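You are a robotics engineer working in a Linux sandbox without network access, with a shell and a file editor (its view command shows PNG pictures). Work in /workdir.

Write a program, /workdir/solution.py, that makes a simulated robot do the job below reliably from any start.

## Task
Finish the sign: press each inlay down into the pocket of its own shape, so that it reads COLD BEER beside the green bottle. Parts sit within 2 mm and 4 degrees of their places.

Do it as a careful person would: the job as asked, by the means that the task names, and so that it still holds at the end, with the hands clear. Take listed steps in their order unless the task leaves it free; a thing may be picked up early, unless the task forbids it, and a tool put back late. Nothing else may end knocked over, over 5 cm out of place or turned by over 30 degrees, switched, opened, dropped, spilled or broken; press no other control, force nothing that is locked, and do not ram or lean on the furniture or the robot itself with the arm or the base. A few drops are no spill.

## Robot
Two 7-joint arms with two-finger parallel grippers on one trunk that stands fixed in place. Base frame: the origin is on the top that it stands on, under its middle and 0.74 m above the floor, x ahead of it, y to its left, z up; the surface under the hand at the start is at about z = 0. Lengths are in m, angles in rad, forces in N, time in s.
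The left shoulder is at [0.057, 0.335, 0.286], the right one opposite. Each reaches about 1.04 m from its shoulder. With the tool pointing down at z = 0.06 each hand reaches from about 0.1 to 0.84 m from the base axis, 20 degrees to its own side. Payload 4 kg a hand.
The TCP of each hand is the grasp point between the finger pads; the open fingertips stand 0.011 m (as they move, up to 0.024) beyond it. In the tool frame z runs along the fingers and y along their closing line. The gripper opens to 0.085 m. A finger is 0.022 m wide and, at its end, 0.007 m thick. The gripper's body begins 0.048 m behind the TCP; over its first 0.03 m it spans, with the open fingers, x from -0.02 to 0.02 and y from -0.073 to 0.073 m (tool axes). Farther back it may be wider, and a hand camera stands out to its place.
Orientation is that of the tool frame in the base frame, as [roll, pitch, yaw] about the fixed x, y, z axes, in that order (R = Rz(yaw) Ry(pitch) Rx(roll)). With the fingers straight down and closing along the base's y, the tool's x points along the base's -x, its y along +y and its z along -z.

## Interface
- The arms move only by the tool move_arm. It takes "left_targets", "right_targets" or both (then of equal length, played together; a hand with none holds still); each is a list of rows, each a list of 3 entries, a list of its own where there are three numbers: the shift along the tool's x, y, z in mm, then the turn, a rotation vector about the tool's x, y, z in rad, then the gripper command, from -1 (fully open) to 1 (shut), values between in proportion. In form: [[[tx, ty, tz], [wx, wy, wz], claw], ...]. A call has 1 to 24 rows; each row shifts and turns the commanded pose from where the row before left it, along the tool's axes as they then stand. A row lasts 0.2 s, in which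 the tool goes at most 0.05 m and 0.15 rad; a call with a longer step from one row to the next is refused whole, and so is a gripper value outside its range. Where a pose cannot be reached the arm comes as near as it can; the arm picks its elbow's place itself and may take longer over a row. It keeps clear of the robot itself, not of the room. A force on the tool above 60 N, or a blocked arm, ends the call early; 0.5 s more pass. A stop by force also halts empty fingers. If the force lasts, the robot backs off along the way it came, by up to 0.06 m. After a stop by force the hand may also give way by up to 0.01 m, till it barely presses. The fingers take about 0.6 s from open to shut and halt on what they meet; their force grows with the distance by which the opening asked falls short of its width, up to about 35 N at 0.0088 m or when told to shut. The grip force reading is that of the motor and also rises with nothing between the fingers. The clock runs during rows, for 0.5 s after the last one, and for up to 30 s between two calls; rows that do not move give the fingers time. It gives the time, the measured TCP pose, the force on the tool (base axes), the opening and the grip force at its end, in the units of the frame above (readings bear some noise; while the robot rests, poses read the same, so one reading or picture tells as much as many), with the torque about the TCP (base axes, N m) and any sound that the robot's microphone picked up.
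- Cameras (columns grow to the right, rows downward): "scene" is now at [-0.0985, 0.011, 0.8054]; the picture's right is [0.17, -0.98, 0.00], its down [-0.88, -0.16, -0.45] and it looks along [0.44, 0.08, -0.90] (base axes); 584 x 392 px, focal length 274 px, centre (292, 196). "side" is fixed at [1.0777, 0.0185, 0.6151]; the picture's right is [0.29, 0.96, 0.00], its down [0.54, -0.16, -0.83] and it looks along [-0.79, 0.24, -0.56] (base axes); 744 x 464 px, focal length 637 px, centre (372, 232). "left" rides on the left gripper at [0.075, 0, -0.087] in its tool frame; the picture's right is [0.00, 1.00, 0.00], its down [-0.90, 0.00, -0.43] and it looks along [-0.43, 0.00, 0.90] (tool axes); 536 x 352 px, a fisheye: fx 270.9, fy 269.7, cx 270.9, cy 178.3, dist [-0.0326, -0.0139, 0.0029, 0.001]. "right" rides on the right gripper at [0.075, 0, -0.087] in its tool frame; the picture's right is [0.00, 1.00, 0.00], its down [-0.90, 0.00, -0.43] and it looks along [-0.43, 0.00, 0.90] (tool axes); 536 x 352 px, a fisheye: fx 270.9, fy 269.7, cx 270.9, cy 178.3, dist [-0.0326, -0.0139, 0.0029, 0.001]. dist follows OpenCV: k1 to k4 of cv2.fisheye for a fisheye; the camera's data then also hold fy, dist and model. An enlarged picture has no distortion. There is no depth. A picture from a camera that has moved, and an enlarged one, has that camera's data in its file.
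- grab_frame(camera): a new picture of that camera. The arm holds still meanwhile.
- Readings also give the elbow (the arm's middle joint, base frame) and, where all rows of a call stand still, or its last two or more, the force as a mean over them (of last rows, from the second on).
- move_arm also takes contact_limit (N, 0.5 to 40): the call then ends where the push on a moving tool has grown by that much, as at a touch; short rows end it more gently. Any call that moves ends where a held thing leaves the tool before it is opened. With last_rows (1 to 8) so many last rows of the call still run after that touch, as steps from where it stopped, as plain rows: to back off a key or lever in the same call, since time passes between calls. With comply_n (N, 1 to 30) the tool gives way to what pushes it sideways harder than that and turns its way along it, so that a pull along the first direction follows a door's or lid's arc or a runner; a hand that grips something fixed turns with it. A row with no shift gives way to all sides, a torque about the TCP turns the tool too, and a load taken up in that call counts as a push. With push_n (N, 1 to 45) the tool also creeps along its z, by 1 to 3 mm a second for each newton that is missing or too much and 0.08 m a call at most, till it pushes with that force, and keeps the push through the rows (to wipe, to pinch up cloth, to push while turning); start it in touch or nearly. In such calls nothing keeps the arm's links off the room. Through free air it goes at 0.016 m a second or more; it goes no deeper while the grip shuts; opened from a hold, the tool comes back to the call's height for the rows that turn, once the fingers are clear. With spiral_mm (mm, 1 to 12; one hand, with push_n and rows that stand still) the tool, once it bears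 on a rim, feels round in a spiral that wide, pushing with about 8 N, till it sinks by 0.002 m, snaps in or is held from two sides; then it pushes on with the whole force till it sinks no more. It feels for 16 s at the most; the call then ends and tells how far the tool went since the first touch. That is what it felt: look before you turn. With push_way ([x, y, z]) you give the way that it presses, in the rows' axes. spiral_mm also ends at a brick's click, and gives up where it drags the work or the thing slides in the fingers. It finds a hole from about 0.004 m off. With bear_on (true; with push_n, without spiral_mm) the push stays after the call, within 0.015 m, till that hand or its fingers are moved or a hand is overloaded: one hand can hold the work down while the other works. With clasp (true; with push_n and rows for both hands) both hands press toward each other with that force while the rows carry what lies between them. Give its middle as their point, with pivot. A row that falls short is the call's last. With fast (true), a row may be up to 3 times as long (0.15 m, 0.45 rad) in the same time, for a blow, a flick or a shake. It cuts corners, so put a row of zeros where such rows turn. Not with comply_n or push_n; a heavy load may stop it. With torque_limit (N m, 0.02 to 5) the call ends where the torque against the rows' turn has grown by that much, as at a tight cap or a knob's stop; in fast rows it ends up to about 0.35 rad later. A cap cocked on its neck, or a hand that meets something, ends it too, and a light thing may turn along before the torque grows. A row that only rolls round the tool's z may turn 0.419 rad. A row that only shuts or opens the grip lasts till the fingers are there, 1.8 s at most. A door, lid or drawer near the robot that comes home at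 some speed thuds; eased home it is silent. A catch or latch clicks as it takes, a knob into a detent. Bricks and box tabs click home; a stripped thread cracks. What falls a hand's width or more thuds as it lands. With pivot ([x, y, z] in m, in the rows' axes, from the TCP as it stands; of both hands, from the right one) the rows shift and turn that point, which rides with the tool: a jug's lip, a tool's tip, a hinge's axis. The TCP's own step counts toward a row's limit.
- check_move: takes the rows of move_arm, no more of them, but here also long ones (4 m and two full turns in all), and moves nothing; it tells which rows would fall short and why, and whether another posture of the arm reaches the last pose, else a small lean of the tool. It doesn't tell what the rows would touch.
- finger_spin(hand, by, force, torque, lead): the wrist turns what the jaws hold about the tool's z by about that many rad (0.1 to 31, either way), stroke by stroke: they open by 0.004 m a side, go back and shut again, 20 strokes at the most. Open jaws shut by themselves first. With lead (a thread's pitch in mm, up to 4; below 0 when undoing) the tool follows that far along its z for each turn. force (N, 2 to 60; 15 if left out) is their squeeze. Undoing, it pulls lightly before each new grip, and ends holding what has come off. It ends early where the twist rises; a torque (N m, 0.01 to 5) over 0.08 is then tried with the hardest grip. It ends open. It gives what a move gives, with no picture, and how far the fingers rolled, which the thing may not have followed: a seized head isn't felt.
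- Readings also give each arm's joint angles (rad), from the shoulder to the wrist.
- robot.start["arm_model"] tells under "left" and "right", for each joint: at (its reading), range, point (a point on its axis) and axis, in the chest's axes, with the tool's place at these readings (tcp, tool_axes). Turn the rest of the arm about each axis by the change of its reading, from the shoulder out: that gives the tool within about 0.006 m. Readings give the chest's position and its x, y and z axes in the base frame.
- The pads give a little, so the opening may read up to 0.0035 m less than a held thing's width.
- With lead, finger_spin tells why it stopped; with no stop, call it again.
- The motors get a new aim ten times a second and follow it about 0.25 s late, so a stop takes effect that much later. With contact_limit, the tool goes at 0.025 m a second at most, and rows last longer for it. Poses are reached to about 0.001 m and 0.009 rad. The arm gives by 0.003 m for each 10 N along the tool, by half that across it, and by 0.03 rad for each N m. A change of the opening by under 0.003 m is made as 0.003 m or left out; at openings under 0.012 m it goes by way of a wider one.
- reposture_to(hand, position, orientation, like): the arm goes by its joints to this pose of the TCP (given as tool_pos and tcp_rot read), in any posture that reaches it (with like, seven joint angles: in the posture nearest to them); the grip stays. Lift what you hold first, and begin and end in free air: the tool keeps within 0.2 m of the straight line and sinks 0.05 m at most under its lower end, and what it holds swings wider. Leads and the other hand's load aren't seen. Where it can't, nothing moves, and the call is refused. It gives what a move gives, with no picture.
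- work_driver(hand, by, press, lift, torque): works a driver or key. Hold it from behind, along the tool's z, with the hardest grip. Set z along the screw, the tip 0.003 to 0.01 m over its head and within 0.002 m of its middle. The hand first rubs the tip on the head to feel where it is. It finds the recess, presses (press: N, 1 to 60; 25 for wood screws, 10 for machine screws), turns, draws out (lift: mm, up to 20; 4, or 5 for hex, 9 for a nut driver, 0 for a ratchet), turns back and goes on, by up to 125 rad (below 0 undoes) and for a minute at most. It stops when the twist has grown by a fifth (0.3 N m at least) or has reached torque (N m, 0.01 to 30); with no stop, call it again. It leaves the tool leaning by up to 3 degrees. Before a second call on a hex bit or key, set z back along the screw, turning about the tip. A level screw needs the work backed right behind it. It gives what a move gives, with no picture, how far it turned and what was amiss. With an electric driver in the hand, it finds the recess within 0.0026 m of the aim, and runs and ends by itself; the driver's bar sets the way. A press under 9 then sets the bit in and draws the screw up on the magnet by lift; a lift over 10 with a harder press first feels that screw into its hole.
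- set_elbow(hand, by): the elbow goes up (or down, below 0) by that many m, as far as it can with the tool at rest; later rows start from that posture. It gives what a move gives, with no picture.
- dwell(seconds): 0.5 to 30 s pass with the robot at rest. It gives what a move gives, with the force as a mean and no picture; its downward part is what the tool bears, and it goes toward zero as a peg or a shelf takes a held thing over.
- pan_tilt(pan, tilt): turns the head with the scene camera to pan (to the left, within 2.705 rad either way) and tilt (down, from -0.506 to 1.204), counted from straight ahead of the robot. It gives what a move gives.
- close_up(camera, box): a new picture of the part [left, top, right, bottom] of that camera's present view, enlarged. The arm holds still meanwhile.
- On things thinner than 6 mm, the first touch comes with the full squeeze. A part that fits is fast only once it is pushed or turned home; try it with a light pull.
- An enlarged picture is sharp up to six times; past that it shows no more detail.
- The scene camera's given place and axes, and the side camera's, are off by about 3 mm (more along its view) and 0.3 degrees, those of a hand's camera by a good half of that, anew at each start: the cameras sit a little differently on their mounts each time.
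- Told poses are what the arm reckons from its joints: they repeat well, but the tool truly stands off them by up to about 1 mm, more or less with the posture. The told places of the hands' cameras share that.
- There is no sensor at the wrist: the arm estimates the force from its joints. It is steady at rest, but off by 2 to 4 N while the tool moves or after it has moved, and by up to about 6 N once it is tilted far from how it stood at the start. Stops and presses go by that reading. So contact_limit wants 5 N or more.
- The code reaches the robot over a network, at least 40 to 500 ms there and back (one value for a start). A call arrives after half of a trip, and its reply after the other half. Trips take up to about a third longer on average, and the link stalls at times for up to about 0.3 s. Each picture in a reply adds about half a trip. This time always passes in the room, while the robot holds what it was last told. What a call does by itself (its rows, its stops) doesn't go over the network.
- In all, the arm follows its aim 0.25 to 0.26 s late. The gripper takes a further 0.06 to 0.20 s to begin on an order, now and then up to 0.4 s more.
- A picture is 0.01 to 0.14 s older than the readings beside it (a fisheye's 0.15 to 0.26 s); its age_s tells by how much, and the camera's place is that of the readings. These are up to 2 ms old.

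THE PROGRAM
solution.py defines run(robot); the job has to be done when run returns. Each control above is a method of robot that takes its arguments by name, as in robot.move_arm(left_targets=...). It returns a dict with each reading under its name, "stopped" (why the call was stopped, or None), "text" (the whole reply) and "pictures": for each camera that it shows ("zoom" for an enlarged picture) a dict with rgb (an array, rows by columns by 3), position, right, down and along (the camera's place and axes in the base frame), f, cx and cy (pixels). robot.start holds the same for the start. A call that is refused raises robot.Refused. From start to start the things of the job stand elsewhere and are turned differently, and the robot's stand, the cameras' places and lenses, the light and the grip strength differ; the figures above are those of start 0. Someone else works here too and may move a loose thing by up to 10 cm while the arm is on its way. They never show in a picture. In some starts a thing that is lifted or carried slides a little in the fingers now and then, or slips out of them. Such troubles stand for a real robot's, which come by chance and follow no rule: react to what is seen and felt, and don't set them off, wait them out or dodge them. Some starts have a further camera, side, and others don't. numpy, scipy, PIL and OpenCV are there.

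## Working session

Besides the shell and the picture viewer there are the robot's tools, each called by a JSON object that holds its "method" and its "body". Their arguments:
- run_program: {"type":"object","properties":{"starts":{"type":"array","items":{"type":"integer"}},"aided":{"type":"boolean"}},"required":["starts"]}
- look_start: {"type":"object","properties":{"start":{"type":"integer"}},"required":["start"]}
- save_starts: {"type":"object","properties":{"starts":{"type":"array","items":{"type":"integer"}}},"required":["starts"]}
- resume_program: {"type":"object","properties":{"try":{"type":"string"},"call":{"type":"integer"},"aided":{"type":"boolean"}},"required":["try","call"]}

Start 0 reads:
clock: 0.0
left_tool_pos: [0.4344, 0.6182, 0.2413]
left_tcp_rot: [-3.141, 0.0, 3.142]
left_contact_force: [0.0, 0.0, 0.0]
left_moment: [0.0, 0.0, 0.0]
left_finger_gap: 0.0851
left_grasp_force: 0.1
left_joint angles: [-0.501, 0.443, 0.239, 1.511, -0.11, 1.201, -2.384]
left_elbow: [0.2168, 0.4219, 0.6649]
right_tool_pos: [0.3766, 0.0053, 0.3008]
right_tcp_rot: [3.139, 0.0, 3.142]
right_contact_force: [0.0, 0.0, 0.0]
right_moment: [0.0, 0.0, 0.0]
right_finger_gap: 0.0851
right_grasp_force: 0.1
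right_joint angles: [0.808, 0.374, -0.003, 1.412, 0.0, 1.354, 2.33]
right_elbow: [0.17, -0.223, 0.678]
chest position: [-0.0001, -0.0, 0.2858]
chest axes: [[1.0, -0.0002, 0.0], [0.0002, 1.0, 0.0], [0.0, 0.0, 1.0]]
head pan, tilt: [0.176, 1.108]
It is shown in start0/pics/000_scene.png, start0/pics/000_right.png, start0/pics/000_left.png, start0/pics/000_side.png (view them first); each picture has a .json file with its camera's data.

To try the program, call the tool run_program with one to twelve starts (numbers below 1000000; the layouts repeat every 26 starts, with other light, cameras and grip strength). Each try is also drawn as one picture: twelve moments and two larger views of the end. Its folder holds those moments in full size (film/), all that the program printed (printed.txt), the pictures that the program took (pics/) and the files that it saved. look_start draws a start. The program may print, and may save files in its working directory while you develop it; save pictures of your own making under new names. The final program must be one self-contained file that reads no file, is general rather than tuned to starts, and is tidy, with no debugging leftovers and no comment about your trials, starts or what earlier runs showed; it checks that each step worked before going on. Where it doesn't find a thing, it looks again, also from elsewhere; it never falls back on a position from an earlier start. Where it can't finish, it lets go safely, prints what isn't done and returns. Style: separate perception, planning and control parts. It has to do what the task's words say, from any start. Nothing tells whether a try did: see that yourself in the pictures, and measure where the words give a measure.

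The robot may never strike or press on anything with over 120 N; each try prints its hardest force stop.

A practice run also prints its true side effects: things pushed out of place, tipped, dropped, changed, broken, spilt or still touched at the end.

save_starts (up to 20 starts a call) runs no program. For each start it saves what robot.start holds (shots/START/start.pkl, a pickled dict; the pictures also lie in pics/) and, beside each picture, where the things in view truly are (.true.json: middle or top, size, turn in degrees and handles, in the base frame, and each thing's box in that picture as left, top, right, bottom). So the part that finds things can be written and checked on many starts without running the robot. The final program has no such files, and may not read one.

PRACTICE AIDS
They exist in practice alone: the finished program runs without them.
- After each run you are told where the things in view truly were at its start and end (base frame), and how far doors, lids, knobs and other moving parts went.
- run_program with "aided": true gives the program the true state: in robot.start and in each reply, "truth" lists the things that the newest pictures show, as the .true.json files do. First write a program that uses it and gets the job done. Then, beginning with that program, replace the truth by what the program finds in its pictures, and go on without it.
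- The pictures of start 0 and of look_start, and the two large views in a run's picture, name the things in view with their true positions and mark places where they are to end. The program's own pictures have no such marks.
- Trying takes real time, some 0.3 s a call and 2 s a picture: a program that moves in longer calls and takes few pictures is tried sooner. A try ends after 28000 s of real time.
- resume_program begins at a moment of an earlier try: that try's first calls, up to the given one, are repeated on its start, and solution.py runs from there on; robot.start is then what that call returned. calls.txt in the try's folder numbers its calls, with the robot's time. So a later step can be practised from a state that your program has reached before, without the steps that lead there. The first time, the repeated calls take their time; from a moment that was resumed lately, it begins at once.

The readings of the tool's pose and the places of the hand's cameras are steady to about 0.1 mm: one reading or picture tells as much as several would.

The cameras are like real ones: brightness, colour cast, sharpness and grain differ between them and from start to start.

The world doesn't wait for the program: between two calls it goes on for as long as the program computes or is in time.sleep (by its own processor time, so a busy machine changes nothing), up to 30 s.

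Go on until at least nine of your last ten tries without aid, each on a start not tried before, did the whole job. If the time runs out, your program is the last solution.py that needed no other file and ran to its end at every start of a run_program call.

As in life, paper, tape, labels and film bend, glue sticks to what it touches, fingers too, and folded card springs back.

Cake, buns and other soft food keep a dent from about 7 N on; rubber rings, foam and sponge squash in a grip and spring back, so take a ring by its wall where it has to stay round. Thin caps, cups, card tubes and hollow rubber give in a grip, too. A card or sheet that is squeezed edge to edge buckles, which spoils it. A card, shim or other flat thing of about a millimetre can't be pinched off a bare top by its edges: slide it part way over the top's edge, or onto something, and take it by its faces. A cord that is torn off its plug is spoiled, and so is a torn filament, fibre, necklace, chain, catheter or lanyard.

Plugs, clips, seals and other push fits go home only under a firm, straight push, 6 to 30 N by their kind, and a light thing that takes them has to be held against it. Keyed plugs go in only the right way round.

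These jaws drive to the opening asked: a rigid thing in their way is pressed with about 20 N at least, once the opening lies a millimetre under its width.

```bash
cd /workdir; ls -laR . | head -50; for f in start0/pics/*.json; do echo $f; cat $f; echo; done; nproc; python3 -c "import cv2, scipy, numpy; print(cv2.__version__, scipy.__version__, numpy.__version__)"
```

```text
.:
total 16
drwxr-xr-x  4 agent agent 4096 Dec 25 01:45 .
drwxr-xr-x 22 root  root  4096 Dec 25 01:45 ..
drwxr-xr-x  2 agent agent 4096 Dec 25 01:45 pics
drwxr-xr-x  3 agent agent 4096 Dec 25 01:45 start0

./pics:
total 8
drwxr-xr-x 2 agent agent 4096 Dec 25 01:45 .
drwxr-xr-x 4 agent agent 4096 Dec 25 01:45 ..

./start0:
total 12
drwxr-xr-x 3 agent agent 4096 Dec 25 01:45 .
drwxr-xr-x 4 agent agent 4096 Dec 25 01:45 ..
drwxr-xr-x 2 agent agent 4096 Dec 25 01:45 pics

./start0/pics:
total 1408
drwxr-xr-x 2 agent agent   4096 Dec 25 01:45 .
drwxr-xr-x 3 agent agent   4096 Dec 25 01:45 ..
-rw-r--r-- 1 agent agent    273 Jan  1  1970 000_left.json
-rw-r--r-- 1 agent agent 276349 Jan  1  1970 000_left.png
-rw-r--r-- 1 agent agent    269 Jan  1  1970 000_right.json
-rw-r--r-- 1 agent agent 245505 Jan  1  1970 000_right.png
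-rw-r--r-- 1 agent agent    197 Jan  1  1970 000_scene.json
-rw-r--r-- 1 agent agent 348363 Jan  1  1970 000_scene.png
-rw-r--r-- 1 agent agent    197 Jan  1  1970 000_side.json
-rw-r--r-- 1 agent agent 540169 Jan  1  1970 000_side.png
start0/pics/000_left.json
{"position": [0.3589, 0.6191, 0.3283], "right": [-0.0007, 1.0, -0.0006], "down": [0.9025, 0.0009, 0.4307], "along": [0.4307, -0.0002, -0.9025], "f": 270.9, "cx": 270.9, "cy": 178.3, "fy": 269.7, "dist": [-0.0326, -0.0139, 0.0029, 0.001], "model": "fisheye", "age_s": 0.202}
start0/pics/000_right.json
{"position": [0.3019, 0.005, 0.3879], "right": [-0.0006, 1.0, 0.0007], "down": [0.9027, 0.0003, 0.4304], "along": [0.4304, 0.0009, -0.9027], "f": 270.9, "cx": 270.9, "cy": 178.3, "fy": 269.7, "dist": [-0.0326, -0.0139, 0.0029, 0.001], "model": "fisheye", "age_s": 0.21}
start0/pics/000_scene.json
{"position": [-0.0985, 0.011, 0.8054], "right": [0.175, -0.9846, 0.0], "down": [-0.8815, -0.1567, -0.4454], "along": [0.4385, 0.0779, -0.8953], "f": 273.9, "cx": 292.0, "cy": 196.0, "age_s": 0.114}
start0/pics/000_side.json
{"position": [1.0777, 0.0185, 0.6151], "right": [0.2924, 0.9563, 0.0], "down": [0.5352, -0.1637, -0.8287], "along": [-0.7925, 0.2423, -0.5597], "f": 637.4, "cx": 372.0, "cy": 232.0, "age_s": 0.093}
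2
4.12.0 1.16.1 2.3.5
```

View /workdir/start0/pics/000_scene.png

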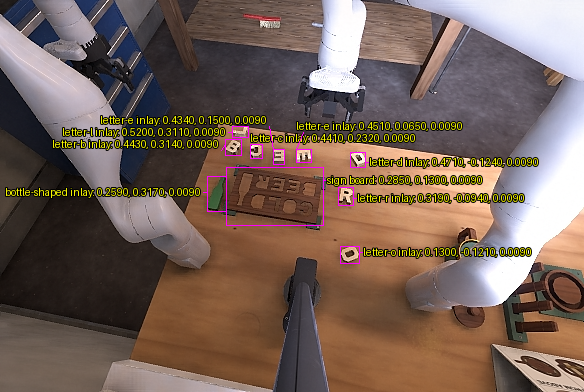

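View /workdir/start0/pics/000_right.png

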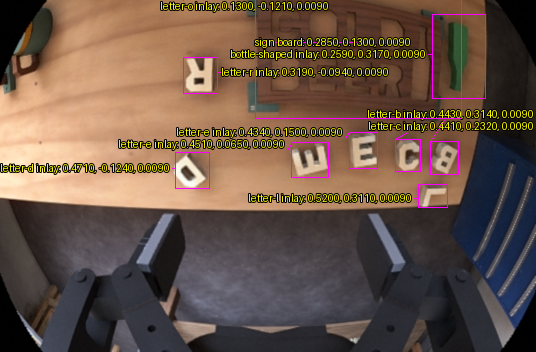

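View /workdir/start0/pics/000_left.png

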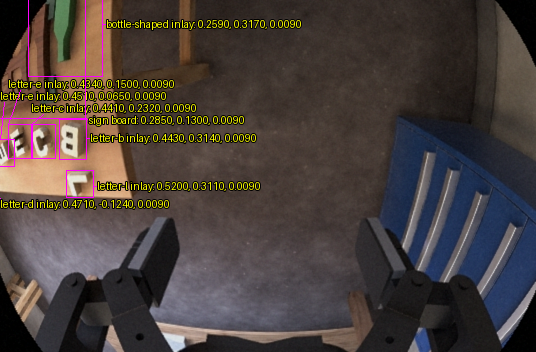

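View /workdir/start0/pics/000_side.png

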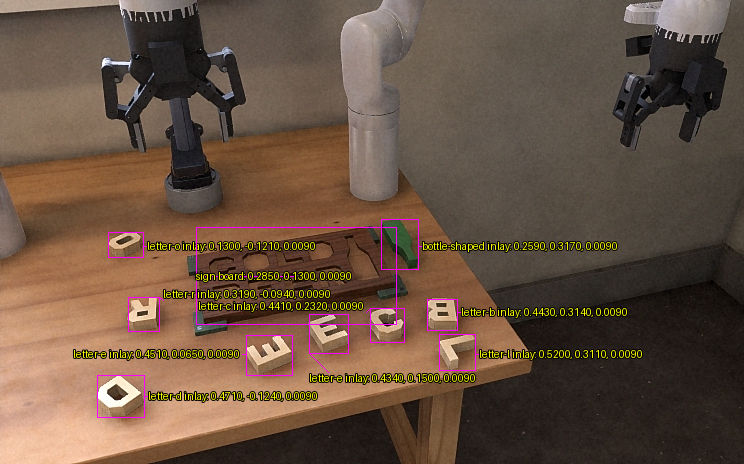

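{"method": "save_starts", "body": {"starts": [0,1,2,3,4,5,6,7,8,9,10,11,12]}}

```text
shots/0: start.pkl, pics/000_scene.true.json, pics/000_right.true.json, pics/000_left.true.json, pics/000_side.true.json
shots/1: start.pkl, pics/000_scene.true.json, pics/000_right.true.json, pics/000_left.true.json, pics/000_side.true.json
shots/2: start.pkl, pics/000_scene.true.json, pics/000_right.true.json, pics/000_left.true.json, pics/000_side.true.json
shots/3: start.pkl, pics/000_scene.true.json, pics/000_right.true.json, pics/000_left.true.json, pics/000_side.true.json
shots/4: start.pkl, pics/000_scene.true.json, pics/000_right.true.json, pics/000_left.true.json, pics/000_side.true.json
shots/5: start.pkl, pics/000_scene.true.json, pics/000_right.true.json, pics/000_left.true.json, pics/000_side.true.json
shots/6: start.pkl, pics/000_scene.true.json, pics/000_right.true.json, pics/000_left.true.json, pics/000_side.true.json
shots/7: start.pkl, pics/000_scene.true.json, pics/000_right.true.json, pics/000_left.true.json, pics/000_side.true.json
shots/8: start.pkl, pics/000_scene.true.json, pics/000_right.true.json, pics/000_left.true.json, pics/000_side.true.json
shots/9: start.pkl, pics/000_scene.true.json, pics/000_right.true.json, pics/000_left.true.json, pics/000_side.true.json
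shots/10: start.pkl, pics/000_scene.true.json, pics/000_right.true.json, pics/000_left.true.json, pics/000_side.true.json
shots/11: start.pkl, pics/000_scene.true.json, pics/000_right.true.json, pics/000_left.true.json, pics/000_side.true.json
shots/12: start.pkl, pics/000_scene.true.json, pics/000_right.true.json, pics/000_left.true.json, pics/000_side.true.json
```

```bash
cd /workdir; ls -R shots/0; cat shots/0/pics/000_scene.true.json; python3 -c "
import pickle,pprint
d=pickle.load(open('shots/0/start.pkl','rb'))
for k,v in d.items():
    if k=='pictures':
        for c,p in v.items(): print(c,{a:(b.shape if a=='rgb' else b) for a,b in p.items()})
    else: print(k,':',v)
"
```

```text
shots/0:
pics
start.pkl

shots/0/pics:
000_left.json
000_left.png
000_left.true.json
000_right.json
000_right.png
000_right.true.json
000_scene.json
000_scene.png
000_scene.true.json
000_side.json
000_side.png
000_side.true.json
{"time_s": 0.0, "things": [{"name": "letter-c inlay", "centre": [0.441, 0.232, 0.009], "size": [0.038, 0.048, 0.018], "yaw": 100.0, "tilt": 0, "foot_top_z": [0.0, 0.018], "box": [250, 144, 262, 158]}, {"name": "letter-o inlay", "centre": [0.13, -0.121, 0.009], "size": [0.038, 0.048, 0.018], "yaw": -149.0, "tilt": 0, "foot_top_z": [0.0, 0.018], "box": [340, 246, 359, 263]}, {"name": "letter-l inlay", "centre": [0.52, 0.311, 0.009], "size": [0.038, 0.048, 0.018], "yaw": 1.0, "tilt": 0, "foot_top_z": [0.0, 0.018], "box": [232, 126, 248, 137]}, {"name": "letter-d inlay", "centre": [0.471, -0.124, 0.009], "size": [0.038, 0.048, 0.018], "yaw": -55.0, "tilt": 0, "foot_top_z": [0.0, 0.018], "box": [350, 152, 365, 167]}, {"name": "letter-b inlay", "centre": [0.443, 0.314, 0.009], "size": [0.038, 0.048, 0.018], "yaw": -107.0, "tilt": 0, "foot_top_z": [0.0, 0.018], "box":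 [225, 139, 241, 155]}, {"name": "letter-e inlay", "centre": [0.451, 0.065, 0.009], "size": [0.038, 0.048, 0.018], "yaw": -164.0, "tilt": 0, "foot_top_z": [0.0, 0.018], "box": [296, 149, 311, 162]}, {"name": "letter-e inlay", "centre": [0.434, 0.15, 0.009], "size": [0.038, 0.048, 0.018], "yaw": 101.0, "tilt": 0, "foot_top_z": [0.0, 0.018], "box": [273, 149, 284, 164]}, {"name": "letter-r inlay", "centre": [0.319, -0.094, 0.009], "size": [0.038, 0.048, 0.018], "yaw": -93.0, "tilt": 0, "foot_top_z": [0.0, 0.018], "box": [338, 187, 353, 205]}, {"name": "bottle-shaped inlay", "centre": [0.259, 0.317, 0.009], "size": [0.034, 0.12, 0.018], "yaw": -91.0, "tilt": 0, "foot_top_z": [0.0, 0.018], "box": [207, 176, 226, 211]}, {"name": "sign board", "centre": [0.285, 0.13, 0.009], "size": [0.284, 0.158, 0.018], "yaw": 90.0, "tilt": 0, "foot_top_z": [0.0, 0.018], "box": [226, 167, 323, 225]}]}stopped : None
text : clock: 0.0
left_tool_pos: [0.4344, 0.6182, 0.2413]
left_tcp_rot: [-3.141, 0.0, 3.142]
left_contact_force: [0.0, 0.0, 0.0]
left_moment: [0.0, 0.0, 0.0]
left_finger_gap: 0.0851
left_grasp_force: 0.1
left_joint angles: [-0.501, 0.443, 0.239, 1.511, -0.11, 1.201, -2.384]
left_elbow: [0.2168, 0.4219, 0.6649]
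right_tool_pos: [0.3766, 0.0053, 0.3008]
right_tcp_rot: [3.139, 0.0, 3.142]
right_contact_force: [0.0, 0.0, 0.0]
right_moment: [0.0, 0.0, 0.0]
right_finger_gap: 0.0851
right_grasp_force: 0.1
right_joint angles: [0.808, 0.374, -0.003, 1.412, 0.0, 1.354, 2.33]
right_elbow: [0.17, -0.223, 0.678]
chest position: [-0.0001, -0.0, 0.2858]
chest axes: [[1.0, -0.0002, 0.0], [0.0002, 1.0, 0.0], [0.0, 0.0, 1.0]]
head pan, tilt: [0.176, 1.108]
clock : 0.0
left_tool_pos : [0.4344, 0.6182, 0.2413]
left_tcp_rot : [-3.141, 0.0, 3.142]
left_contact_force : [0.0, 0.0, 0.0]
left_moment : [0.0, 0.0, 0.0]
left_finger_gap : 0.0851
left_grasp_force : 0.1
left_joint angles : [-0.501, 0.443, 0.239, 1.511, -0.11, 1.201, -2.384]
left_elbow : [0.2168, 0.4219, 0.6649]
right_tool_pos : [0.3766, 0.0053, 0.3008]
right_tcp_rot : [3.139, 0.0, 3.142]
right_contact_force : [0.0, 0.0, 0.0]
right_moment : [0.0, 0.0, 0.0]
right_finger_gap : 0.0851
right_grasp_force : 0.1
right_joint angles : [0.808, 0.374, -0.003, 1.412, 0.0, 1.354, 2.33]
right_elbow : [0.17, -0.223, 0.678]
chest position : [-0.0001, -0.0, 0.2858]
chest axes : [[1.0, -0.0002, 0.0], [0.0002, 1.0, 0.0], [0.0, 0.0, 1.0]]
head pan, tilt : [0.176, 1.108]
scene {'position': array([-0.0985,  0.011 ,  0.8054]), 'right': array([ 0.175 , -0.9846,  0.    ]), 'down': array([-0.8815, -0.1567, -0.4454]), 'along': array([ 0.4385,  0.0779, -0.8953]), 'f': 273.9, 'cx': 292.0, 'cy': 196.0, 'age_s': 0.114, 'rgb': (392, 584, 3)}
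right {'position': array([0.3019, 0.005 , 0.3879]), 'right': array([-6.e-04,  1.e+00,  7.e-04]), 'down': array([9.027e-01, 3.000e-04, 4.304e-01]), 'along': array([ 4.304e-01,  9.000e-04, -9.027e-01]), 'f': 270.9, 'cx': 270.9, 'cy': 178.3, 'fy': 269.7, 'dist': array([-0.0326, -0.0139,  0.0029,  0.001 ]), 'model': 'fisheye', 'age_s': 0.21, 'rgb': (352, 536, 3)}
left {'position': array([0.3589, 0.6191, 0.3283]), 'right': array([-7.e-04,  1.e+00, -6.e-04]), 'down': array([9.025e-01, 9.000e-04, 4.307e-01]), 'along': array([ 4.307e-01, -2.000e-04, -9.025e-01]), 'f': 270.9, 'cx': 270.9, 'cy': 178.3, 'fy': 269.7, 'dist': array([-0.0326, -0.0139,  0.0029,  0.001 ]), 'model': 'fisheye', 'age_s': 0.202, 'rgb': (352, 536, 3)}
side {'position': array([1.0777, 0.0185, 0.6151]), 'right': array([0.2924, 0.9563, 0.    ]), 'down': array([ 0.5352, -0.1637, -0.8287]), 'along': array([-0.7925,  0.2423, -0.5597]), 'f': 637.4, 'cx': 372.0, 'cy': 232.0, 'age_s': 0.093, 'rgb': (464, 744, 3)}
arm_model : {'left': {'at': [-0.50056, 0.44296, 0.23911, 1.51163, -0.10926, 1.19991, -2.38412], 'range': [[-3.05433, 3.05433], [-2.19911, 2.19911], [-3.05433, 3.05433], [0.03491, 2.53073], [-3.05433, 3.05433], [-2.04204, 2.04204], [-3.05433, 3.05433]], 'point': [[0.06, 0.33, -0.1283], [0.0574, 0.3347, 0.0], [0.1335, 0.3836, 0.1901], [0.2167, 0.4221, 0.3795], [0.3621, 0.5507, 0.3034], [0.434, 0.6184, 0.265], [0.4342, 0.6183, 0.0976]], 'axis': [[0.0, 0.0, -1.0], [-0.4799, 0.8773, 0.0], [0.376, 0.2057, 0.9035], [-0.654, 0.7497, 0.1015], [0.6776, 0.6401, -0.3622], [-0.6868, 0.7269, -0.0001], [0.0003, 0.0001, -1.0]], 'slides': [False, False, False, False, False, False, False], 'tcp': [0.4342, 0.6183, -0.0445], 'tool_axes': [[-1.0, 0.0004, -0.0003], [0.0004, 1.0, 0.0001], [0.0003, 0.0001, -1.0]]}, 'right': {'at':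 [0.80791, 0.37385, -0.00384, 1.41232, 0.00052, 1.35403, 2.32932], 'range': [[-3.05433, 3.05433], [-2.19911, 2.19911], [-3.05433, 3.05433], [0.03491, 2.53073], [-3.05433, 3.05433], [-2.04204, 2.04204], [-3.05433, 3.05433]], 'point': [[0.06, -0.33, -0.1283], [0.0639, -0.3337, 0.0], [0.1216, -0.2826, 0.1959], [0.1701, -0.2227, 0.3917], [0.3056, -0.0705, 0.3472], [0.3766, 0.0047, 0.3246], [0.3766, 0.0051, 0.1571]], 'axis': [[0.0, 0.0, 1.0], [-0.7228, 0.691, 0.0], [-0.2524, -0.264, -0.9309], [-0.7253, 0.6884, 0.0014], [-0.6723, -0.7088, 0.2137], [-0.7254, 0.6883, 0.0009], [-0.0003, -0.0016, 1.0]], 'slides': [False, False, False, False, False, False, False], 'tcp': [0.3766, 0.0053, 0.0151], 'tool_axes': [[-1.0, 0.0006, -0.0003], [0.0006, 1.0, 0.0016], [0.0003, 0.0016, -1.0]]}}
```

```bash
cd /workdir; python3 -c "
import pickle,json,cv2,numpy as np
for s in range(13):
    d=pickle.load(open(f'shots/{s}/start.pkl','rb'))
    print('---',s,d['left_tool_pos'],d['left_tcp_rot'],d['right_tool_pos'],d['right_tcp_rot'],d['head pan, tilt'],d['chest position'],list(d['pictures']), d['pictures']['scene']['position'], d['pictures']['scene']['f'],d['pictures']['right']['f'],d['pictures']['right']['dist'])
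    t=json.load(open(f'shots/{s}/pics/000_scene.true.json'))
    for x in t['things']: print('  ',x['name'],x['centre'],x['size'],x['yaw'],x['tilt'],x['foot_top_z'])
ims=[cv2.imread(f'shots/{s}/pics/000_scene.png') for s in range(12)]
cv2.imwrite('m1.png',np.vstack([np.hstack(ims[i*3:i*3+3]) for i in range(4)]))
"
```

```text
--- 0 [0.4344, 0.6182, 0.2413] [-3.141, 0.0, 3.142] [0.3766, 0.0053, 0.3008] [3.139, 0.0, 3.142] [0.176, 1.108] [-0.0001, -0.0, 0.2858] ['scene', 'right', 'left', 'side'] [-0.0985  0.011   0.8054] 273.9 270.9 [-0.0326 -0.0139  0.0029  0.001 ]
   letter-c inlay [0.441, 0.232, 0.009] [0.038, 0.048, 0.018] 100.0 0 [0.0, 0.018]
   letter-o inlay [0.13, -0.121, 0.009] [0.038, 0.048, 0.018] -149.0 0 [0.0, 0.018]
   letter-l inlay [0.52, 0.311, 0.009] [0.038, 0.048, 0.018] 1.0 0 [0.0, 0.018]
   letter-d inlay [0.471, -0.124, 0.009] [0.038, 0.048, 0.018] -55.0 0 [0.0, 0.018]
   letter-b inlay [0.443, 0.314, 0.009] [0.038, 0.048, 0.018] -107.0 0 [0.0, 0.018]
   letter-e inlay [0.451, 0.065, 0.009] [0.038, 0.048, 0.018] -164.0 0 [0.0, 0.018]
   letter-e inlay [0.434, 0.15, 0.009] [0.038, 0.048, 0.018] 101.0 0 [0.0, 0.018]
   letter-r inlay [0.319, -0.094, 0.009] [0.038, 0.048, 0.018] -93.0 0 [0.0, 0.018]
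   bottle-shaped inlay [0.259, 0.317, 0.009] [0.034, 0.12, 0.018] -91.0 0 [0.0, 0.018]
   sign board [0.285, 0.13, 0.009] [0.284, 0.158, 0.018] 90.0 0 [0.0, 0.018]
--- 1 [0.4764, 0.5904, 0.2556] [3.14, -0.002, 3.14] [0.3734, 0.0472, 0.3431] [-3.141, 0.0, -3.142] [0.45, 1.201] [0.0, 0.0001, 0.2858] ['scene', 'right', 'left', 'side'] [-0.1096  0.0244  0.8   ] 285.8 270.9 [-0.0326 -0.0139  0.0029  0.001 ]
   letter-c inlay [0.455, 0.226, 0.009] [0.038, 0.048, 0.018] 136.0 0 [0.0, 0.018]
   letter-o inlay [0.131, -0.109, 0.009] [0.038, 0.048, 0.018] 78.0 0 [0.0, 0.018]
   letter-l inlay [0.388, 0.31, 0.009] [0.038, 0.048, 0.018] 97.0 0 [0.0, 0.018]
   letter-d inlay [0.412, -0.048, 0.009] [0.038, 0.048, 0.018] -128.0 0 [0.0, 0.018]
   letter-b inlay [0.271, 0.353, 0.009] [0.038, 0.048, 0.018] -30.0 0 [0.0, 0.018]
   letter-e inlay [0.487, -0.019, 0.009] [0.038, 0.048, 0.018] 161.0 0 [0.0, 0.018]
   letter-e inlay [0.433, 0.131, 0.009] [0.038, 0.048, 0.018] -161.0 0 [0.0, 0.018]
   letter-r inlay [0.393, -0.199, 0.009] [0.038, 0.048, 0.018] 12.0 0 [0.0, 0.018]
   bottle-shaped inlay [0.117, 0.216, 0.009] [0.034, 0.12, 0.018] 52.0 0 [0.0, 0.018]
   sign board [0.285, 0.13, 0.009] [0.284, 0.158, 0.018] 90.0 0 [0.0, 0.018]
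--- 2 [0.4505, 0.5451, 0.2838] [3.14, 0.0, 3.14] [0.3711, 0.0626, 0.3312] [3.14, 0.0, 3.14] [0.225, 1.072] [-0.0, -0.0001, 0.2858] ['scene', 'right', 'left', 'side'] [-0.0967  0.0145  0.8077] 278.7 270.9 [-0.0326 -0.0139  0.0029  0.001 ]
   letter-c inlay [0.443, 0.191, 0.009] [0.038, 0.048, 0.018] -107.0 0 [0.0, 0.018]
   letter-o inlay [0.262, -0.132, 0.009] [0.038, 0.048, 0.018] 15.0 0 [0.0, 0.018]
   letter-l inlay [0.466, 0.3, 0.009] [0.038, 0.048, 0.018] -110.0 0 [0.0, 0.018]
   letter-d inlay [0.427, 0.033, 0.009] [0.038, 0.048, 0.018] -167.0 0 [0.0, 0.018]
   letter-b inlay [0.337, 0.327, 0.009] [0.038, 0.048, 0.018] 160.0 0 [0.0, 0.018]
   letter-e inlay [0.504, 0.056, 0.009] [0.038, 0.048, 0.018] 11.0 0 [0.0, 0.018]
   letter-e inlay [0.424, 0.116, 0.009] [0.038, 0.048, 0.018] 117.0 0 [0.0, 0.018]
   letter-r inlay [0.425, -0.06, 0.009] [0.038, 0.048, 0.018] -59.0 0 [0.0, 0.018]
   bottle-shaped inlay [0.156, 0.283, 0.009] [0.034, 0.12, 0.018] 164.0 0 [0.0, 0.018]
   sign board [0.285, 0.13, 0.009] [0.284, 0.158, 0.018] 90.0 0 [0.0, 0.018]
--- 3 [0.4158, 0.5407, 0.2845] [3.141, 0.0, 3.141] [0.3761, 0.0076, 0.257] [-3.141, 0.0, 3.142] [0.562, 1.201] [-0.0, -0.0, 0.2858] ['scene', 'right', 'left', 'side'] [-0.1121  0.0302  0.7984] 225.4 270.9 [-0.0326 -0.0139  0.0029  0.001 ]
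   letter-c inlay [0.5, 0.126, 0.009] [0.038, 0.048, 0.018] -158.0 0 [0.0, 0.018]
   letter-o inlay [0.149, 0.011, 0.009] [0.038, 0.048, 0.018] -99.0 0 [0.0, 0.018]
   letter-l inlay [0.426, 0.295, 0.009] [0.038, 0.048, 0.018] 15.0 0 [0.0, 0.018]
   letter-d inlay [0.464, -0.138, 0.009] [0.038, 0.048, 0.018] -6.0 0 [0.0, 0.018]
   letter-b inlay [0.355, 0.324, 0.009] [0.038, 0.048, 0.018] -120.0 0 [0.0, 0.018]
   letter-e inlay [0.44, -0.03, 0.009] [0.038, 0.048, 0.018] -55.0 0 [0.0, 0.018]
   letter-e inlay [0.422, 0.111, 0.009] [0.038, 0.048, 0.018] -156.0 0 [0.0, 0.018]
   letter-r inlay [0.357, -0.149, 0.009] [0.038, 0.048, 0.018] -161.0 0 [0.0, 0.018]
   bottle-shaped inlay [0.06, 0.212, 0.009] [0.034, 0.12, 0.018] -122.0 0 [0.0, 0.018]
   sign board [0.285, 0.13, 0.009] [0.284, 0.158, 0.018] 90.0 0 [0.0, 0.018]
--- 4 [0.4348, 0.6144, 0.263] [3.14, 0.0, 3.136] [0.3721, 0.0533, 0.2502] [-3.141, -0.002, -3.141] [0.367, 1.108] [0.0, 0.0001, 0.2858] ['scene', 'right', 'left', 'side'] [-0.1016  0.0224  0.8054] 243.1 270.9 [-0.0326 -0.0139  0.0029  0.001 ]
   letter-c inlay [0.515, 0.211, 0.009] [0.038, 0.048, 0.018] -28.0 0 [0.0, 0.018]
   letter-o inlay [0.153, -0.047, 0.009] [0.038, 0.048, 0.018] -78.0 0 [0.0, 0.018]
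   letter-l inlay [0.473, 0.335, 0.009] [0.038, 0.048, 0.018] 153.0 0 [0.0, 0.018]
   letter-d inlay [0.384, -0.172, 0.009] [0.038, 0.048, 0.018] -41.0 0 [0.0, 0.018]
   letter-b inlay [0.377, 0.346, 0.009] [0.038, 0.048, 0.018] 91.0 0 [0.0, 0.018]
   letter-e inlay [0.421, 0.038, 0.009] [0.038, 0.048, 0.018] 109.0 0 [0.0, 0.018]
   letter-e inlay [0.407, 0.16, 0.009] [0.038, 0.048, 0.018] 13.0 0 [0.0, 0.018]
   letter-r inlay [0.338, -0.072, 0.009] [0.038, 0.048, 0.018] 29.0 0 [0.0, 0.018]
   bottle-shaped inlay [0.249, 0.343, 0.009] [0.034, 0.12, 0.018] -43.0 0 [0.0, 0.018]
   sign board [0.285, 0.13, 0.009] [0.284, 0.158, 0.018] 90.0 0 [0.0, 0.018]
--- 5 [0.3755, 0.4503, 0.3192] [3.142, 0.0, 3.14] [0.3736, 0.0463, 0.2907] [3.14, 0.0, 3.14] [0.358, 1.093] [-0.0, 0.0001, 0.2857] ['scene', 'right', 'left', 'side'] [-0.1004  0.0224  0.8065] 234.6 270.9 [-0.0326 -0.0139  0.0029  0.001 ]
   letter-c inlay [0.502, 0.231, 0.009] [0.038, 0.048, 0.018] -65.0 0 [0.0, 0.018]
   letter-o inlay [0.207, -0.138, 0.009] [0.038, 0.048, 0.018] -15.0 0 [0.0, 0.018]
   letter-l inlay [0.498, 0.318, 0.009] [0.038, 0.048, 0.018] 41.0 0 [0.0, 0.018]
   letter-d inlay [0.424, -0.032, 0.009] [0.038, 0.048, 0.018] 35.0 0 [0.0, 0.018]
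   letter-b inlay [0.412, 0.276, 0.009] [0.038, 0.048, 0.018] -158.0 0 [0.0, 0.018]
   letter-e inlay [0.415, 0.119, 0.009] [0.038, 0.048, 0.018] 132.0 0 [0.0, 0.018]
   letter-e inlay [0.43, 0.196, 0.009] [0.038, 0.048, 0.018] -31.0 0 [0.0, 0.018]
   letter-r inlay [0.336, -0.062, 0.009] [0.038, 0.048, 0.018] -159.0 0 [0.0, 0.018]
   bottle-shaped inlay [0.115, 0.213, 0.009] [0.034, 0.12, 0.018] -108.0 0 [0.0, 0.018]
   sign board [0.285, 0.13, 0.009] [0.284, 0.158, 0.018] 90.0 0 [0.0, 0.018]
--- 6 [0.4415, 0.4947, 0.2641] [-3.14, 0.0, 3.141] [0.3729, 0.0465, 0.2961] [-3.141, -0.002, 3.141] [0.3, 1.114] [-0.0001, 0.0001, 0.2857] ['scene', 'right', 'left', 'side'] [-0.1007  0.0184  0.8051] 250.6 270.9 [-0.0326 -0.0139  0.0029  0.001 ]
   letter-c inlay [0.472, 0.215, 0.009] [0.038, 0.048, 0.018] -58.0 0 [0.0, 0.018]
   letter-o inlay [0.113, -0.041, 0.009] [0.038, 0.048, 0.018] 38.0 0 [0.0, 0.018]
   letter-l inlay [0.477, 0.324, 0.009] [0.038, 0.048, 0.018] -123.0 0 [0.0, 0.018]
   letter-d inlay [0.45, -0.037, 0.009] [0.038, 0.048, 0.018] -58.0 0 [0.0, 0.018]
   letter-b inlay [0.37, 0.342, 0.009] [0.038, 0.048, 0.018] 46.0 0 [0.0, 0.018]
   letter-e inlay [0.419, 0.041, 0.009] [0.038, 0.048, 0.018] -170.0 0 [0.0, 0.018]
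   letter-e inlay [0.452, 0.111, 0.009] [0.038, 0.048, 0.018] 104.0 0 [0.0, 0.018]
   letter-r inlay [0.26, -0.058, 0.009] [0.038, 0.048, 0.018] 89.0 0 [0.0, 0.018]
   bottle-shaped inlay [0.191, 0.349, 0.009] [0.034, 0.12, 0.018] 85.0 0 [0.0, 0.018]
   sign board [0.285, 0.13, 0.009] [0.284, 0.158, 0.018] 90.0 0 [0.0, 0.018]
--- 7 [0.4649, 0.5919, 0.2544] [3.141, 0.0, 3.141] [0.3695, 0.0727, 0.335] [3.138, 0.0, -3.142] [0.182, 1.058] [-0.0001, -0.0001, 0.2859] ['scene', 'right', 'left', 'side'] [-0.0952  0.0119  0.8087] 240.9 270.9 [-0.0326 -0.0139  0.0029  0.001 ]
   letter-c inlay [0.41, 0.154, 0.009] [0.038, 0.048, 0.018] 104.0 0 [0.0, 0.018]
   letter-o inlay [0.122, 0.06, 0.009] [0.038, 0.048, 0.018] -83.0 0 [0.0, 0.018]
   letter-l inlay [0.449, 0.269, 0.009] [0.038, 0.048, 0.018] 137.0 0 [0.0, 0.018]
   letter-d inlay [0.338, -0.143, 0.009] [0.038, 0.048, 0.018] 166.0 0 [0.0, 0.018]
   letter-b inlay [0.37, 0.347, 0.009] [0.038, 0.048, 0.018] -124.0 0 [0.0, 0.018]
   letter-e inlay [0.302, -0.065, 0.009] [0.038, 0.048, 0.018] -176.0 0 [0.0, 0.018]
   letter-e inlay [0.484, 0.18, 0.009] [0.038, 0.048, 0.018] 136.0 0 [0.0, 0.018]
   letter-r inlay [0.175, -0.156, 0.009] [0.038, 0.048, 0.018] 74.0 0 [0.0, 0.018]
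   bottle-shaped inlay [0.236, 0.326, 0.009] [0.034, 0.12, 0.018] 105.0 0 [0.0, 0.018]
   sign board [0.285, 0.13, 0.009] [0.284, 0.158, 0.018] 90.0 0 [0.0, 0.018]
--- 8 [0.3915, 0.4441, 0.3386] [3.141, -0.002, -3.14] [0.3741, 0.0396, 0.3097] [3.141, 0.0, 3.141] [0.106, 1.131] [0.0001, -0.0, 0.2857] ['scene', 'right', 'left', 'side'] [-0.0994  0.0065  0.8041] 299.4 270.9 [-0.0326 -0.0139  0.0029  0.001 ]
   letter-c inlay [0.486, 0.219, 0.009] [0.038, 0.048, 0.018] -75.0 0 [0.0, 0.018]
   letter-o inlay [0.197, -0.079, 0.009] [0.038, 0.048, 0.018] -75.0 0 [0.0, 0.018]
   letter-l inlay [0.489, 0.34, 0.009] [0.038, 0.048, 0.018] 26.0 0 [0.0, 0.018]
   letter-d inlay [0.464, -0.15, 0.009] [0.038, 0.048, 0.018] -58.0 0 [0.0, 0.018]
   letter-b inlay [0.405, 0.273, 0.009] [0.038, 0.048, 0.018] -7.0 0 [0.0, 0.018]
   letter-e inlay [0.429, -0.013, 0.009] [0.038, 0.048, 0.018] -90.0 0 [0.0, 0.018]
   letter-e inlay [0.423, 0.077, 0.009] [0.038, 0.048, 0.018] 35.0 0 [0.0, 0.018]
   letter-r inlay [0.332, -0.131, 0.009] [0.038, 0.048, 0.018] 9.0 0 [0.0, 0.018]
   bottle-shaped inlay [0.104, 0.196, 0.009] [0.034, 0.12, 0.018] 91.0 0 [0.0, 0.018]
   sign board [0.285, 0.13, 0.009] [0.284, 0.158, 0.018] 90.0 0 [0.0, 0.018]
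--- 9 [0.4325, 0.6155, 0.3058] [-3.141, 0.0, -3.141] [0.371, 0.0589, 0.2874] [3.14, -0.002, -3.139] [0.476, 1.157] [0.0003, 0.0001, 0.2857] ['scene', 'right', 'left', 'side'] [-0.1076  0.0271  0.8024] 287.7 270.9 [-0.0326 -0.0139  0.0029  0.001 ]
   letter-c inlay [0.467, 0.251, 0.009] [0.038, 0.048, 0.018] 71.0 0 [0.0, 0.018]
   letter-o inlay [0.125, -0.1, 0.009] [0.038, 0.048, 0.018] 51.0 0 [0.0, 0.018]
   letter-l inlay [0.458, 0.36, 0.009] [0.038, 0.048, 0.018] 97.0 0 [0.0, 0.018]
   letter-d inlay [0.476, -0.128, 0.009] [0.038, 0.048, 0.018] -145.0 0 [0.0, 0.018]
   letter-b inlay [0.362, 0.347, 0.009] [0.038, 0.048, 0.018] -62.0 0 [0.0, 0.018]
   letter-e inlay [0.478, 0.028, 0.009] [0.038, 0.048, 0.018] 157.0 0 [0.0, 0.018]
   letter-e inlay [0.421, 0.164, 0.009] [0.038, 0.048, 0.018] -51.0 0 [0.0, 0.018]
   letter-r inlay [0.361, -0.102, 0.009] [0.038, 0.048, 0.018] -20.0 0 [0.0, 0.018]
   bottle-shaped inlay [0.24, 0.32, 0.009] [0.034, 0.12, 0.018] 99.0 0 [0.0, 0.018]
   sign board [0.285, 0.13, 0.009] [0.284, 0.158, 0.018] 90.0 0 [0.0, 0.018]
--- 10 [0.4193, 0.4937, 0.3211] [-3.142, 0.0, -3.141] [0.3748, 0.0338, 0.2972] [-3.141, 0.0, 3.14] [0.478, 1.201] [-0.0, -0.0001, 0.2857] ['scene', 'right', 'left', 'side'] [-0.1103  0.0257  0.8   ] 292.3 270.9 [-0.0326 -0.0139  0.0029  0.001 ]
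   letter-c inlay [0.423, 0.25, 0.009] [0.038, 0.048, 0.018] -130.0 0 [0.0, 0.018]
   letter-o inlay [0.146, 0.047, 0.009] [0.038, 0.048, 0.018] 43.0 0 [0.0, 0.018]
   letter-l inlay [0.44, 0.352, 0.009] [0.038, 0.048, 0.018] -152.0 0 [0.0, 0.018]
   letter-d inlay [0.48, -0.087, 0.009] [0.038, 0.048, 0.018] 149.0 0 [0.0, 0.018]
   letter-b inlay [0.319, 0.346, 0.009] [0.038, 0.048, 0.018] -178.0 0 [0.0, 0.018]
   letter-e inlay [0.416, 0.106, 0.009] [0.038, 0.048, 0.018] 84.0 0 [0.0, 0.018]
   letter-e inlay [0.41, -0.043, 0.009] [0.038, 0.048, 0.018] 90.0 0 [0.0, 0.018]
   letter-r inlay [0.305, -0.11, 0.009] [0.038, 0.048, 0.018] 170.0 0 [0.0, 0.018]
   bottle-shaped inlay [0.218, 0.361, 0.009] [0.034, 0.12, 0.018] 46.0 0 [0.0, 0.018]
   sign board [0.285, 0.13, 0.009] [0.284, 0.158, 0.018] 90.0 0 [0.0, 0.018]
--- 11 [0.4598, 0.5707, 0.2464] [3.14, 0.002, -3.142] [0.3724, 0.0559, 0.3129] [3.14, 0.0, -3.14] [0.093, 1.056] [0.0001, 0.0, 0.2858] ['scene', 'right', 'left', 'side'] [-0.0942  0.0061  0.8088] 218.1 270.9 [-0.0326 -0.0139  0.0029  0.001 ]
   letter-c inlay [0.51, 0.197, 0.009] [0.038, 0.048, 0.018] -138.0 0 [0.0, 0.018]
   letter-o inlay [0.308, -0.132, 0.009] [0.038, 0.048, 0.018] 67.0 0 [0.0, 0.018]
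   letter-l inlay [0.431, 0.346, 0.009] [0.038, 0.048, 0.018] 139.0 0 [0.0, 0.018]
   letter-d inlay [0.448, -0.157, 0.009] [0.038, 0.048, 0.018] 155.0 0 [0.0, 0.018]
   letter-b inlay [0.426, 0.269, 0.009] [0.038, 0.048, 0.018] 57.0 0 [0.0, 0.018]
   letter-e inlay [0.468, 0.035, 0.009] [0.038, 0.048, 0.018] 113.0 0 [0.0, 0.018]
   letter-e inlay [0.469, 0.115, 0.009] [0.038, 0.048, 0.018] -24.0 0 [0.0, 0.018]
   letter-r inlay [0.401, -0.066, 0.009] [0.038, 0.048, 0.018] 14.0 0 [0.0, 0.018]
   bottle-shaped inlay [0.251, 0.349, 0.009] [0.034, 0.12, 0.018] 90.0 0 [0.0, 0.018]
   sign board [0.285, 0.13, 0.009] [0.284, 0.158, 0.018] 90.0 0 [0.0, 0.018]
--- 12 [0.4095, 0.4676, 0.2996] [-3.141, 0.001, 3.14] [0.3738, 0.0435, 0.3062] [3.14, 0.0, 3.141] [0.216, 1.075] [-0.0002, 0.0, 0.2858] ['scene', 'right', 'left', 'side'] [-0.0967  0.0139  0.8076] 258.8 270.9 [-0.0326 -0.0139  0.0029  0.001 ]
   letter-c inlay [0.434, 0.178, 0.009] [0.038, 0.048, 0.018] 32.0 0 [0.0, 0.018]
   letter-o inlay [0.191, -0.067, 0.009] [0.038, 0.048, 0.018] 67.0 0 [0.0, 0.018]
   letter-l inlay [0.497, 0.354, 0.009] [0.038, 0.048, 0.018] -148.0 0 [0.0, 0.018]
   letter-d inlay [0.426, -0.016, 0.009] [0.038, 0.048, 0.018] -8.0 0 [0.0, 0.018]
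   letter-b inlay [0.308, 0.341, 0.009] [0.038, 0.048, 0.018] 176.0 0 [0.0, 0.018]
   letter-e inlay [0.504, -0.041, 0.009] [0.038, 0.048, 0.018] 20.0 0 [0.0, 0.018]
   letter-e inlay [0.45, 0.071, 0.009] [0.038, 0.048, 0.018] -15.0 0 [0.0, 0.018]
   letter-r inlay [0.335, -0.18, 0.009] [0.038, 0.048, 0.018] -42.0 0 [0.0, 0.018]
   bottle-shaped inlay [0.17, 0.258, 0.009] [0.034, 0.12, 0.018] -3.0 0 [0.0, 0.018]
   sign board [0.285, 0.13, 0.009] [0.284, 0.158, 0.018] 90.0 0 [0.0, 0.018]
```

View /workdir/m1.png

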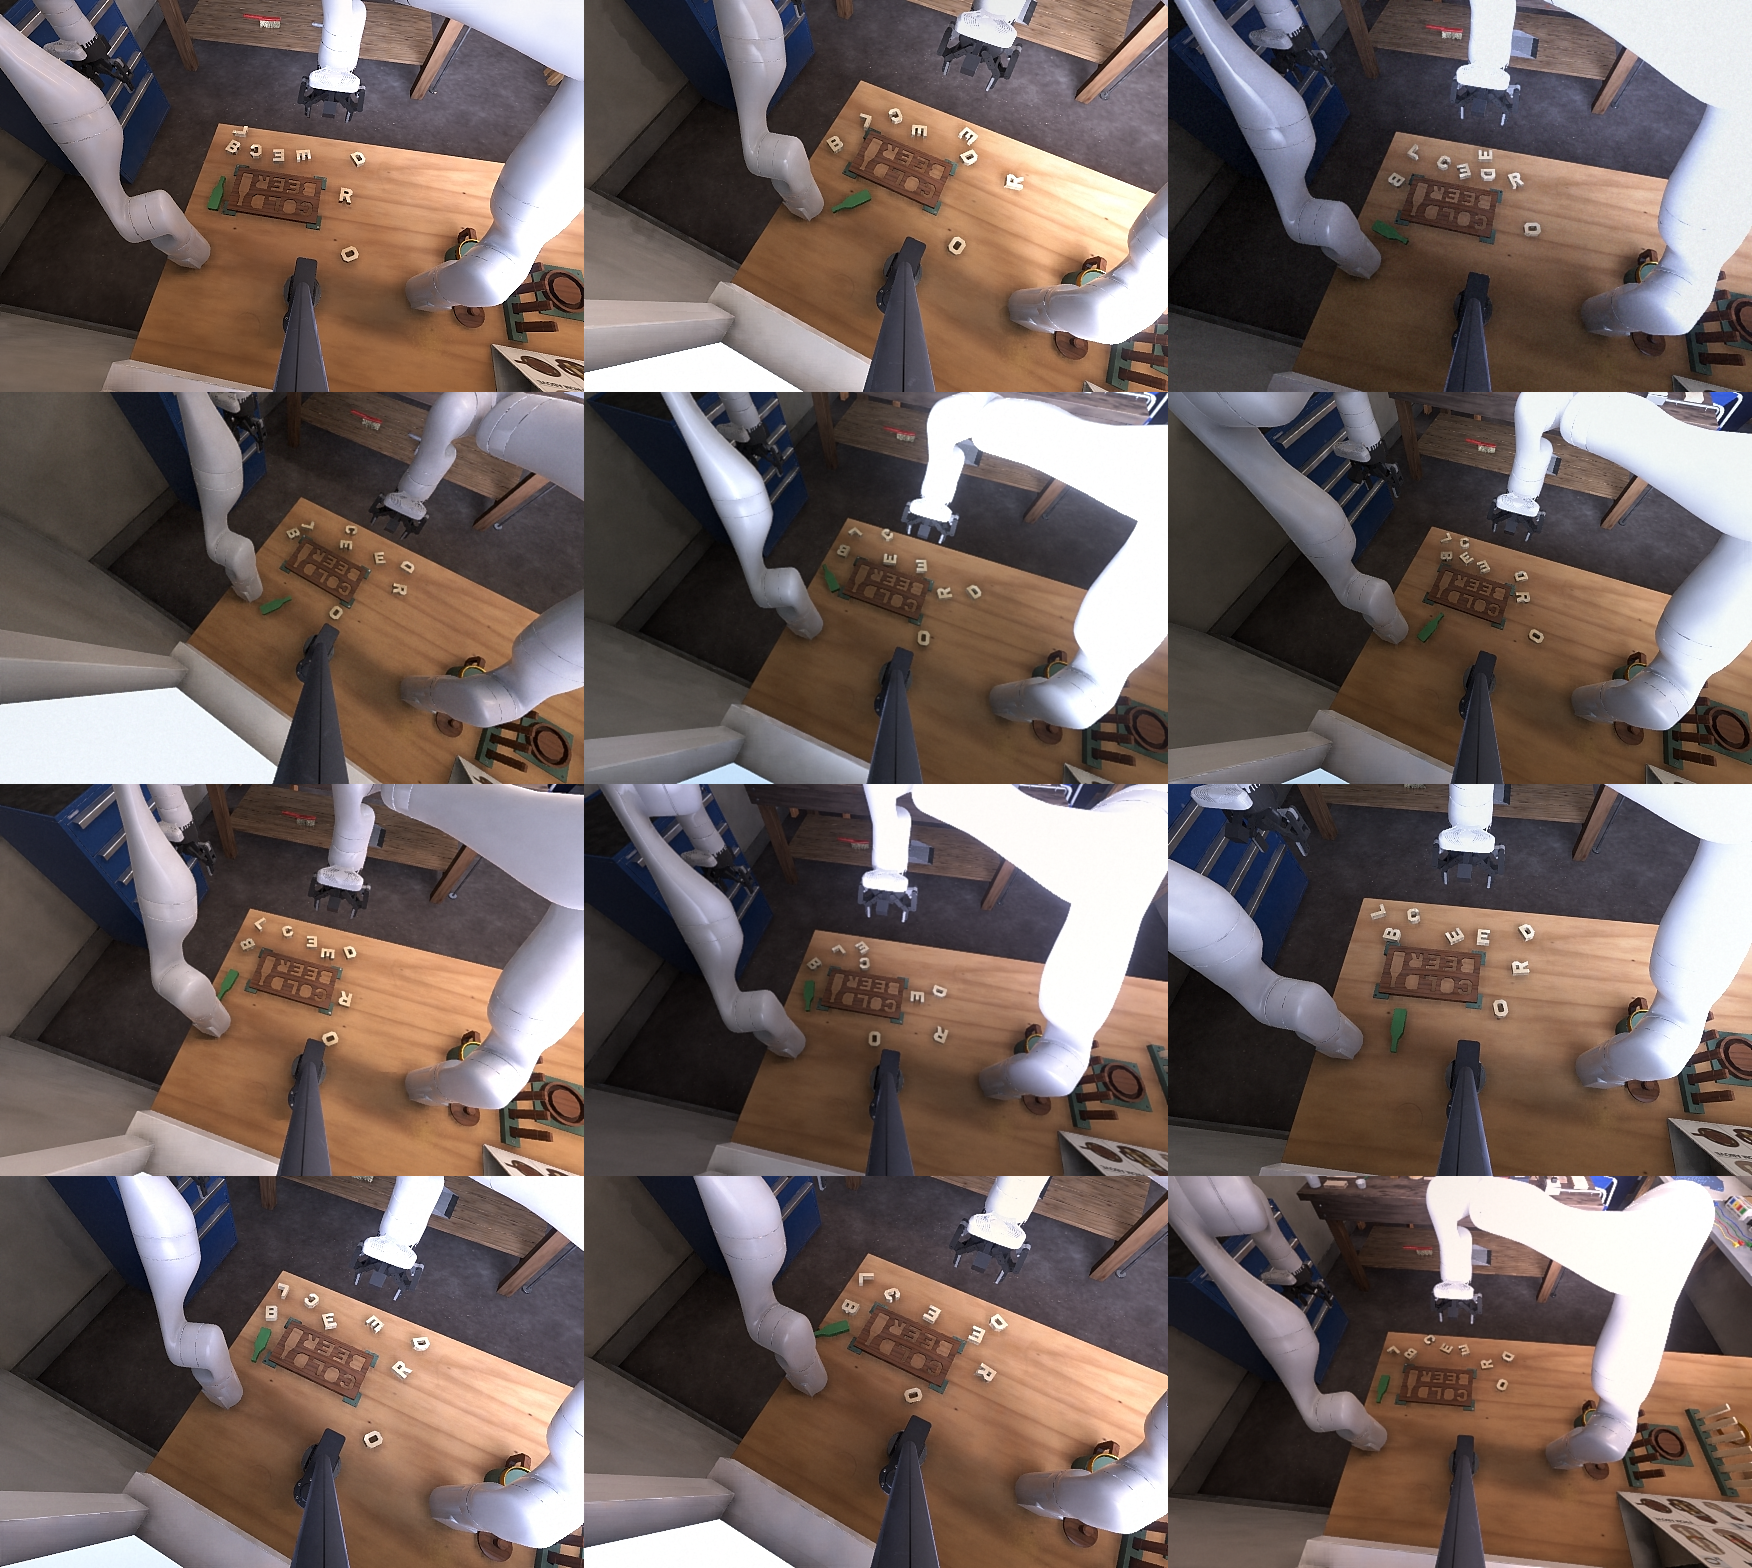

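```bash
mkdir -p /workdir/dev; cd /workdir; cat > dev/base.py <<'EOF'
import numpy as np, pickle, time, cv2
from scipy.spatial.transform import Rotation as Rot

def pose_of(r, hand):
    return np.array(r[hand+'_tool_pos']), Rot.from_euler('xyz', r[hand+'_tcp_rot']).as_matrix()

def down(yaw, pitch=0.0):
    R = Rot.from_euler('z', yaw).as_matrix() @ np.diag([-1.,1.,-1.])
    return R @ Rot.from_euler('y', pitch).as_matrix()

class Arm:
    def __init__(s, robot, hand):
        s.robot=robot; s.hand=hand; s.r=robot.start
        s.p,s.R=pose_of(robot.start,hand); s.claw=-1.0
    def rows(s,p,R,step=0.045,turn=0.14):
        rv=Rot.from_matrix(s.R.T@R).as_rotvec()
        n=int(max(1,np.ceil(np.linalg.norm(p-s.p)/step),np.ceil(np.linalg.norm(rv)/turn)))
        out=[]; Rc=s.R.copy()
        for i in range(n):
            out.append([list(map(float,Rc.T@(p-s.p)/n*1000)), list(map(float,rv/n)), s.claw])
            Rc=Rc@Rot.from_rotvec(rv/n).as_matrix()
        return out
    def go(s,p,R,**kw):
        p=np.array(p,float)
        rows=s.rows(p,R)
        for i in range(0,len(rows),24):
            s.r=s.robot.move_arm(**{s.hand+'_targets':rows[i:i+24]},**kw)
        s.p,s.R=p,R
        return s.r
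EOF
cat dev/base.py > solution.py; cat >> solution.py <<'EOF'

def run(robot):
    a=Arm(robot,'right')
    log=[]
    def shot(tag,box):
        z=robot.close_up(camera='right',box=box)
        log.append((tag,box,z['pictures']['zoom'],{k:v for k,v in a.r.items() if k not in('pictures',)}))
        return z
    print(robot.start['truth'])
    R=down(0,0.4446)
    cam=np.array([0.075,0,-0.087])
    t=time.time()
    r=a.go(np.array([0.285,0.13,0.25])-R@cam,R)
    print(r['text']); print(r.keys(), list(r['pictures']), time.time()-t)
    z=shot('board',[90,70,450,290])
    print(z['text'], z.keys(), {k:(v.shape if k=='rgb' else v) for k,v in z['pictures']['zoom'].items()})
    for i in range(3):
        for j in range(2):
            shot('boardz',[110+i*100,80+j*90,230+i*100,180+j*90])
    for th in robot.start['truth']:
        if 'inlay' in th['name'] and th['centre'][0]>0.25 and th['centre'][1]<0.316:
            c=np.array(th['centre']); c[2]=0.17
            r=a.go(c-R@cam,R)
            shot(th['name'],[201,118,341,238])
    pickle.dump(log,open('log.pkl','wb'))
EOF
```

```text
(no output)
```

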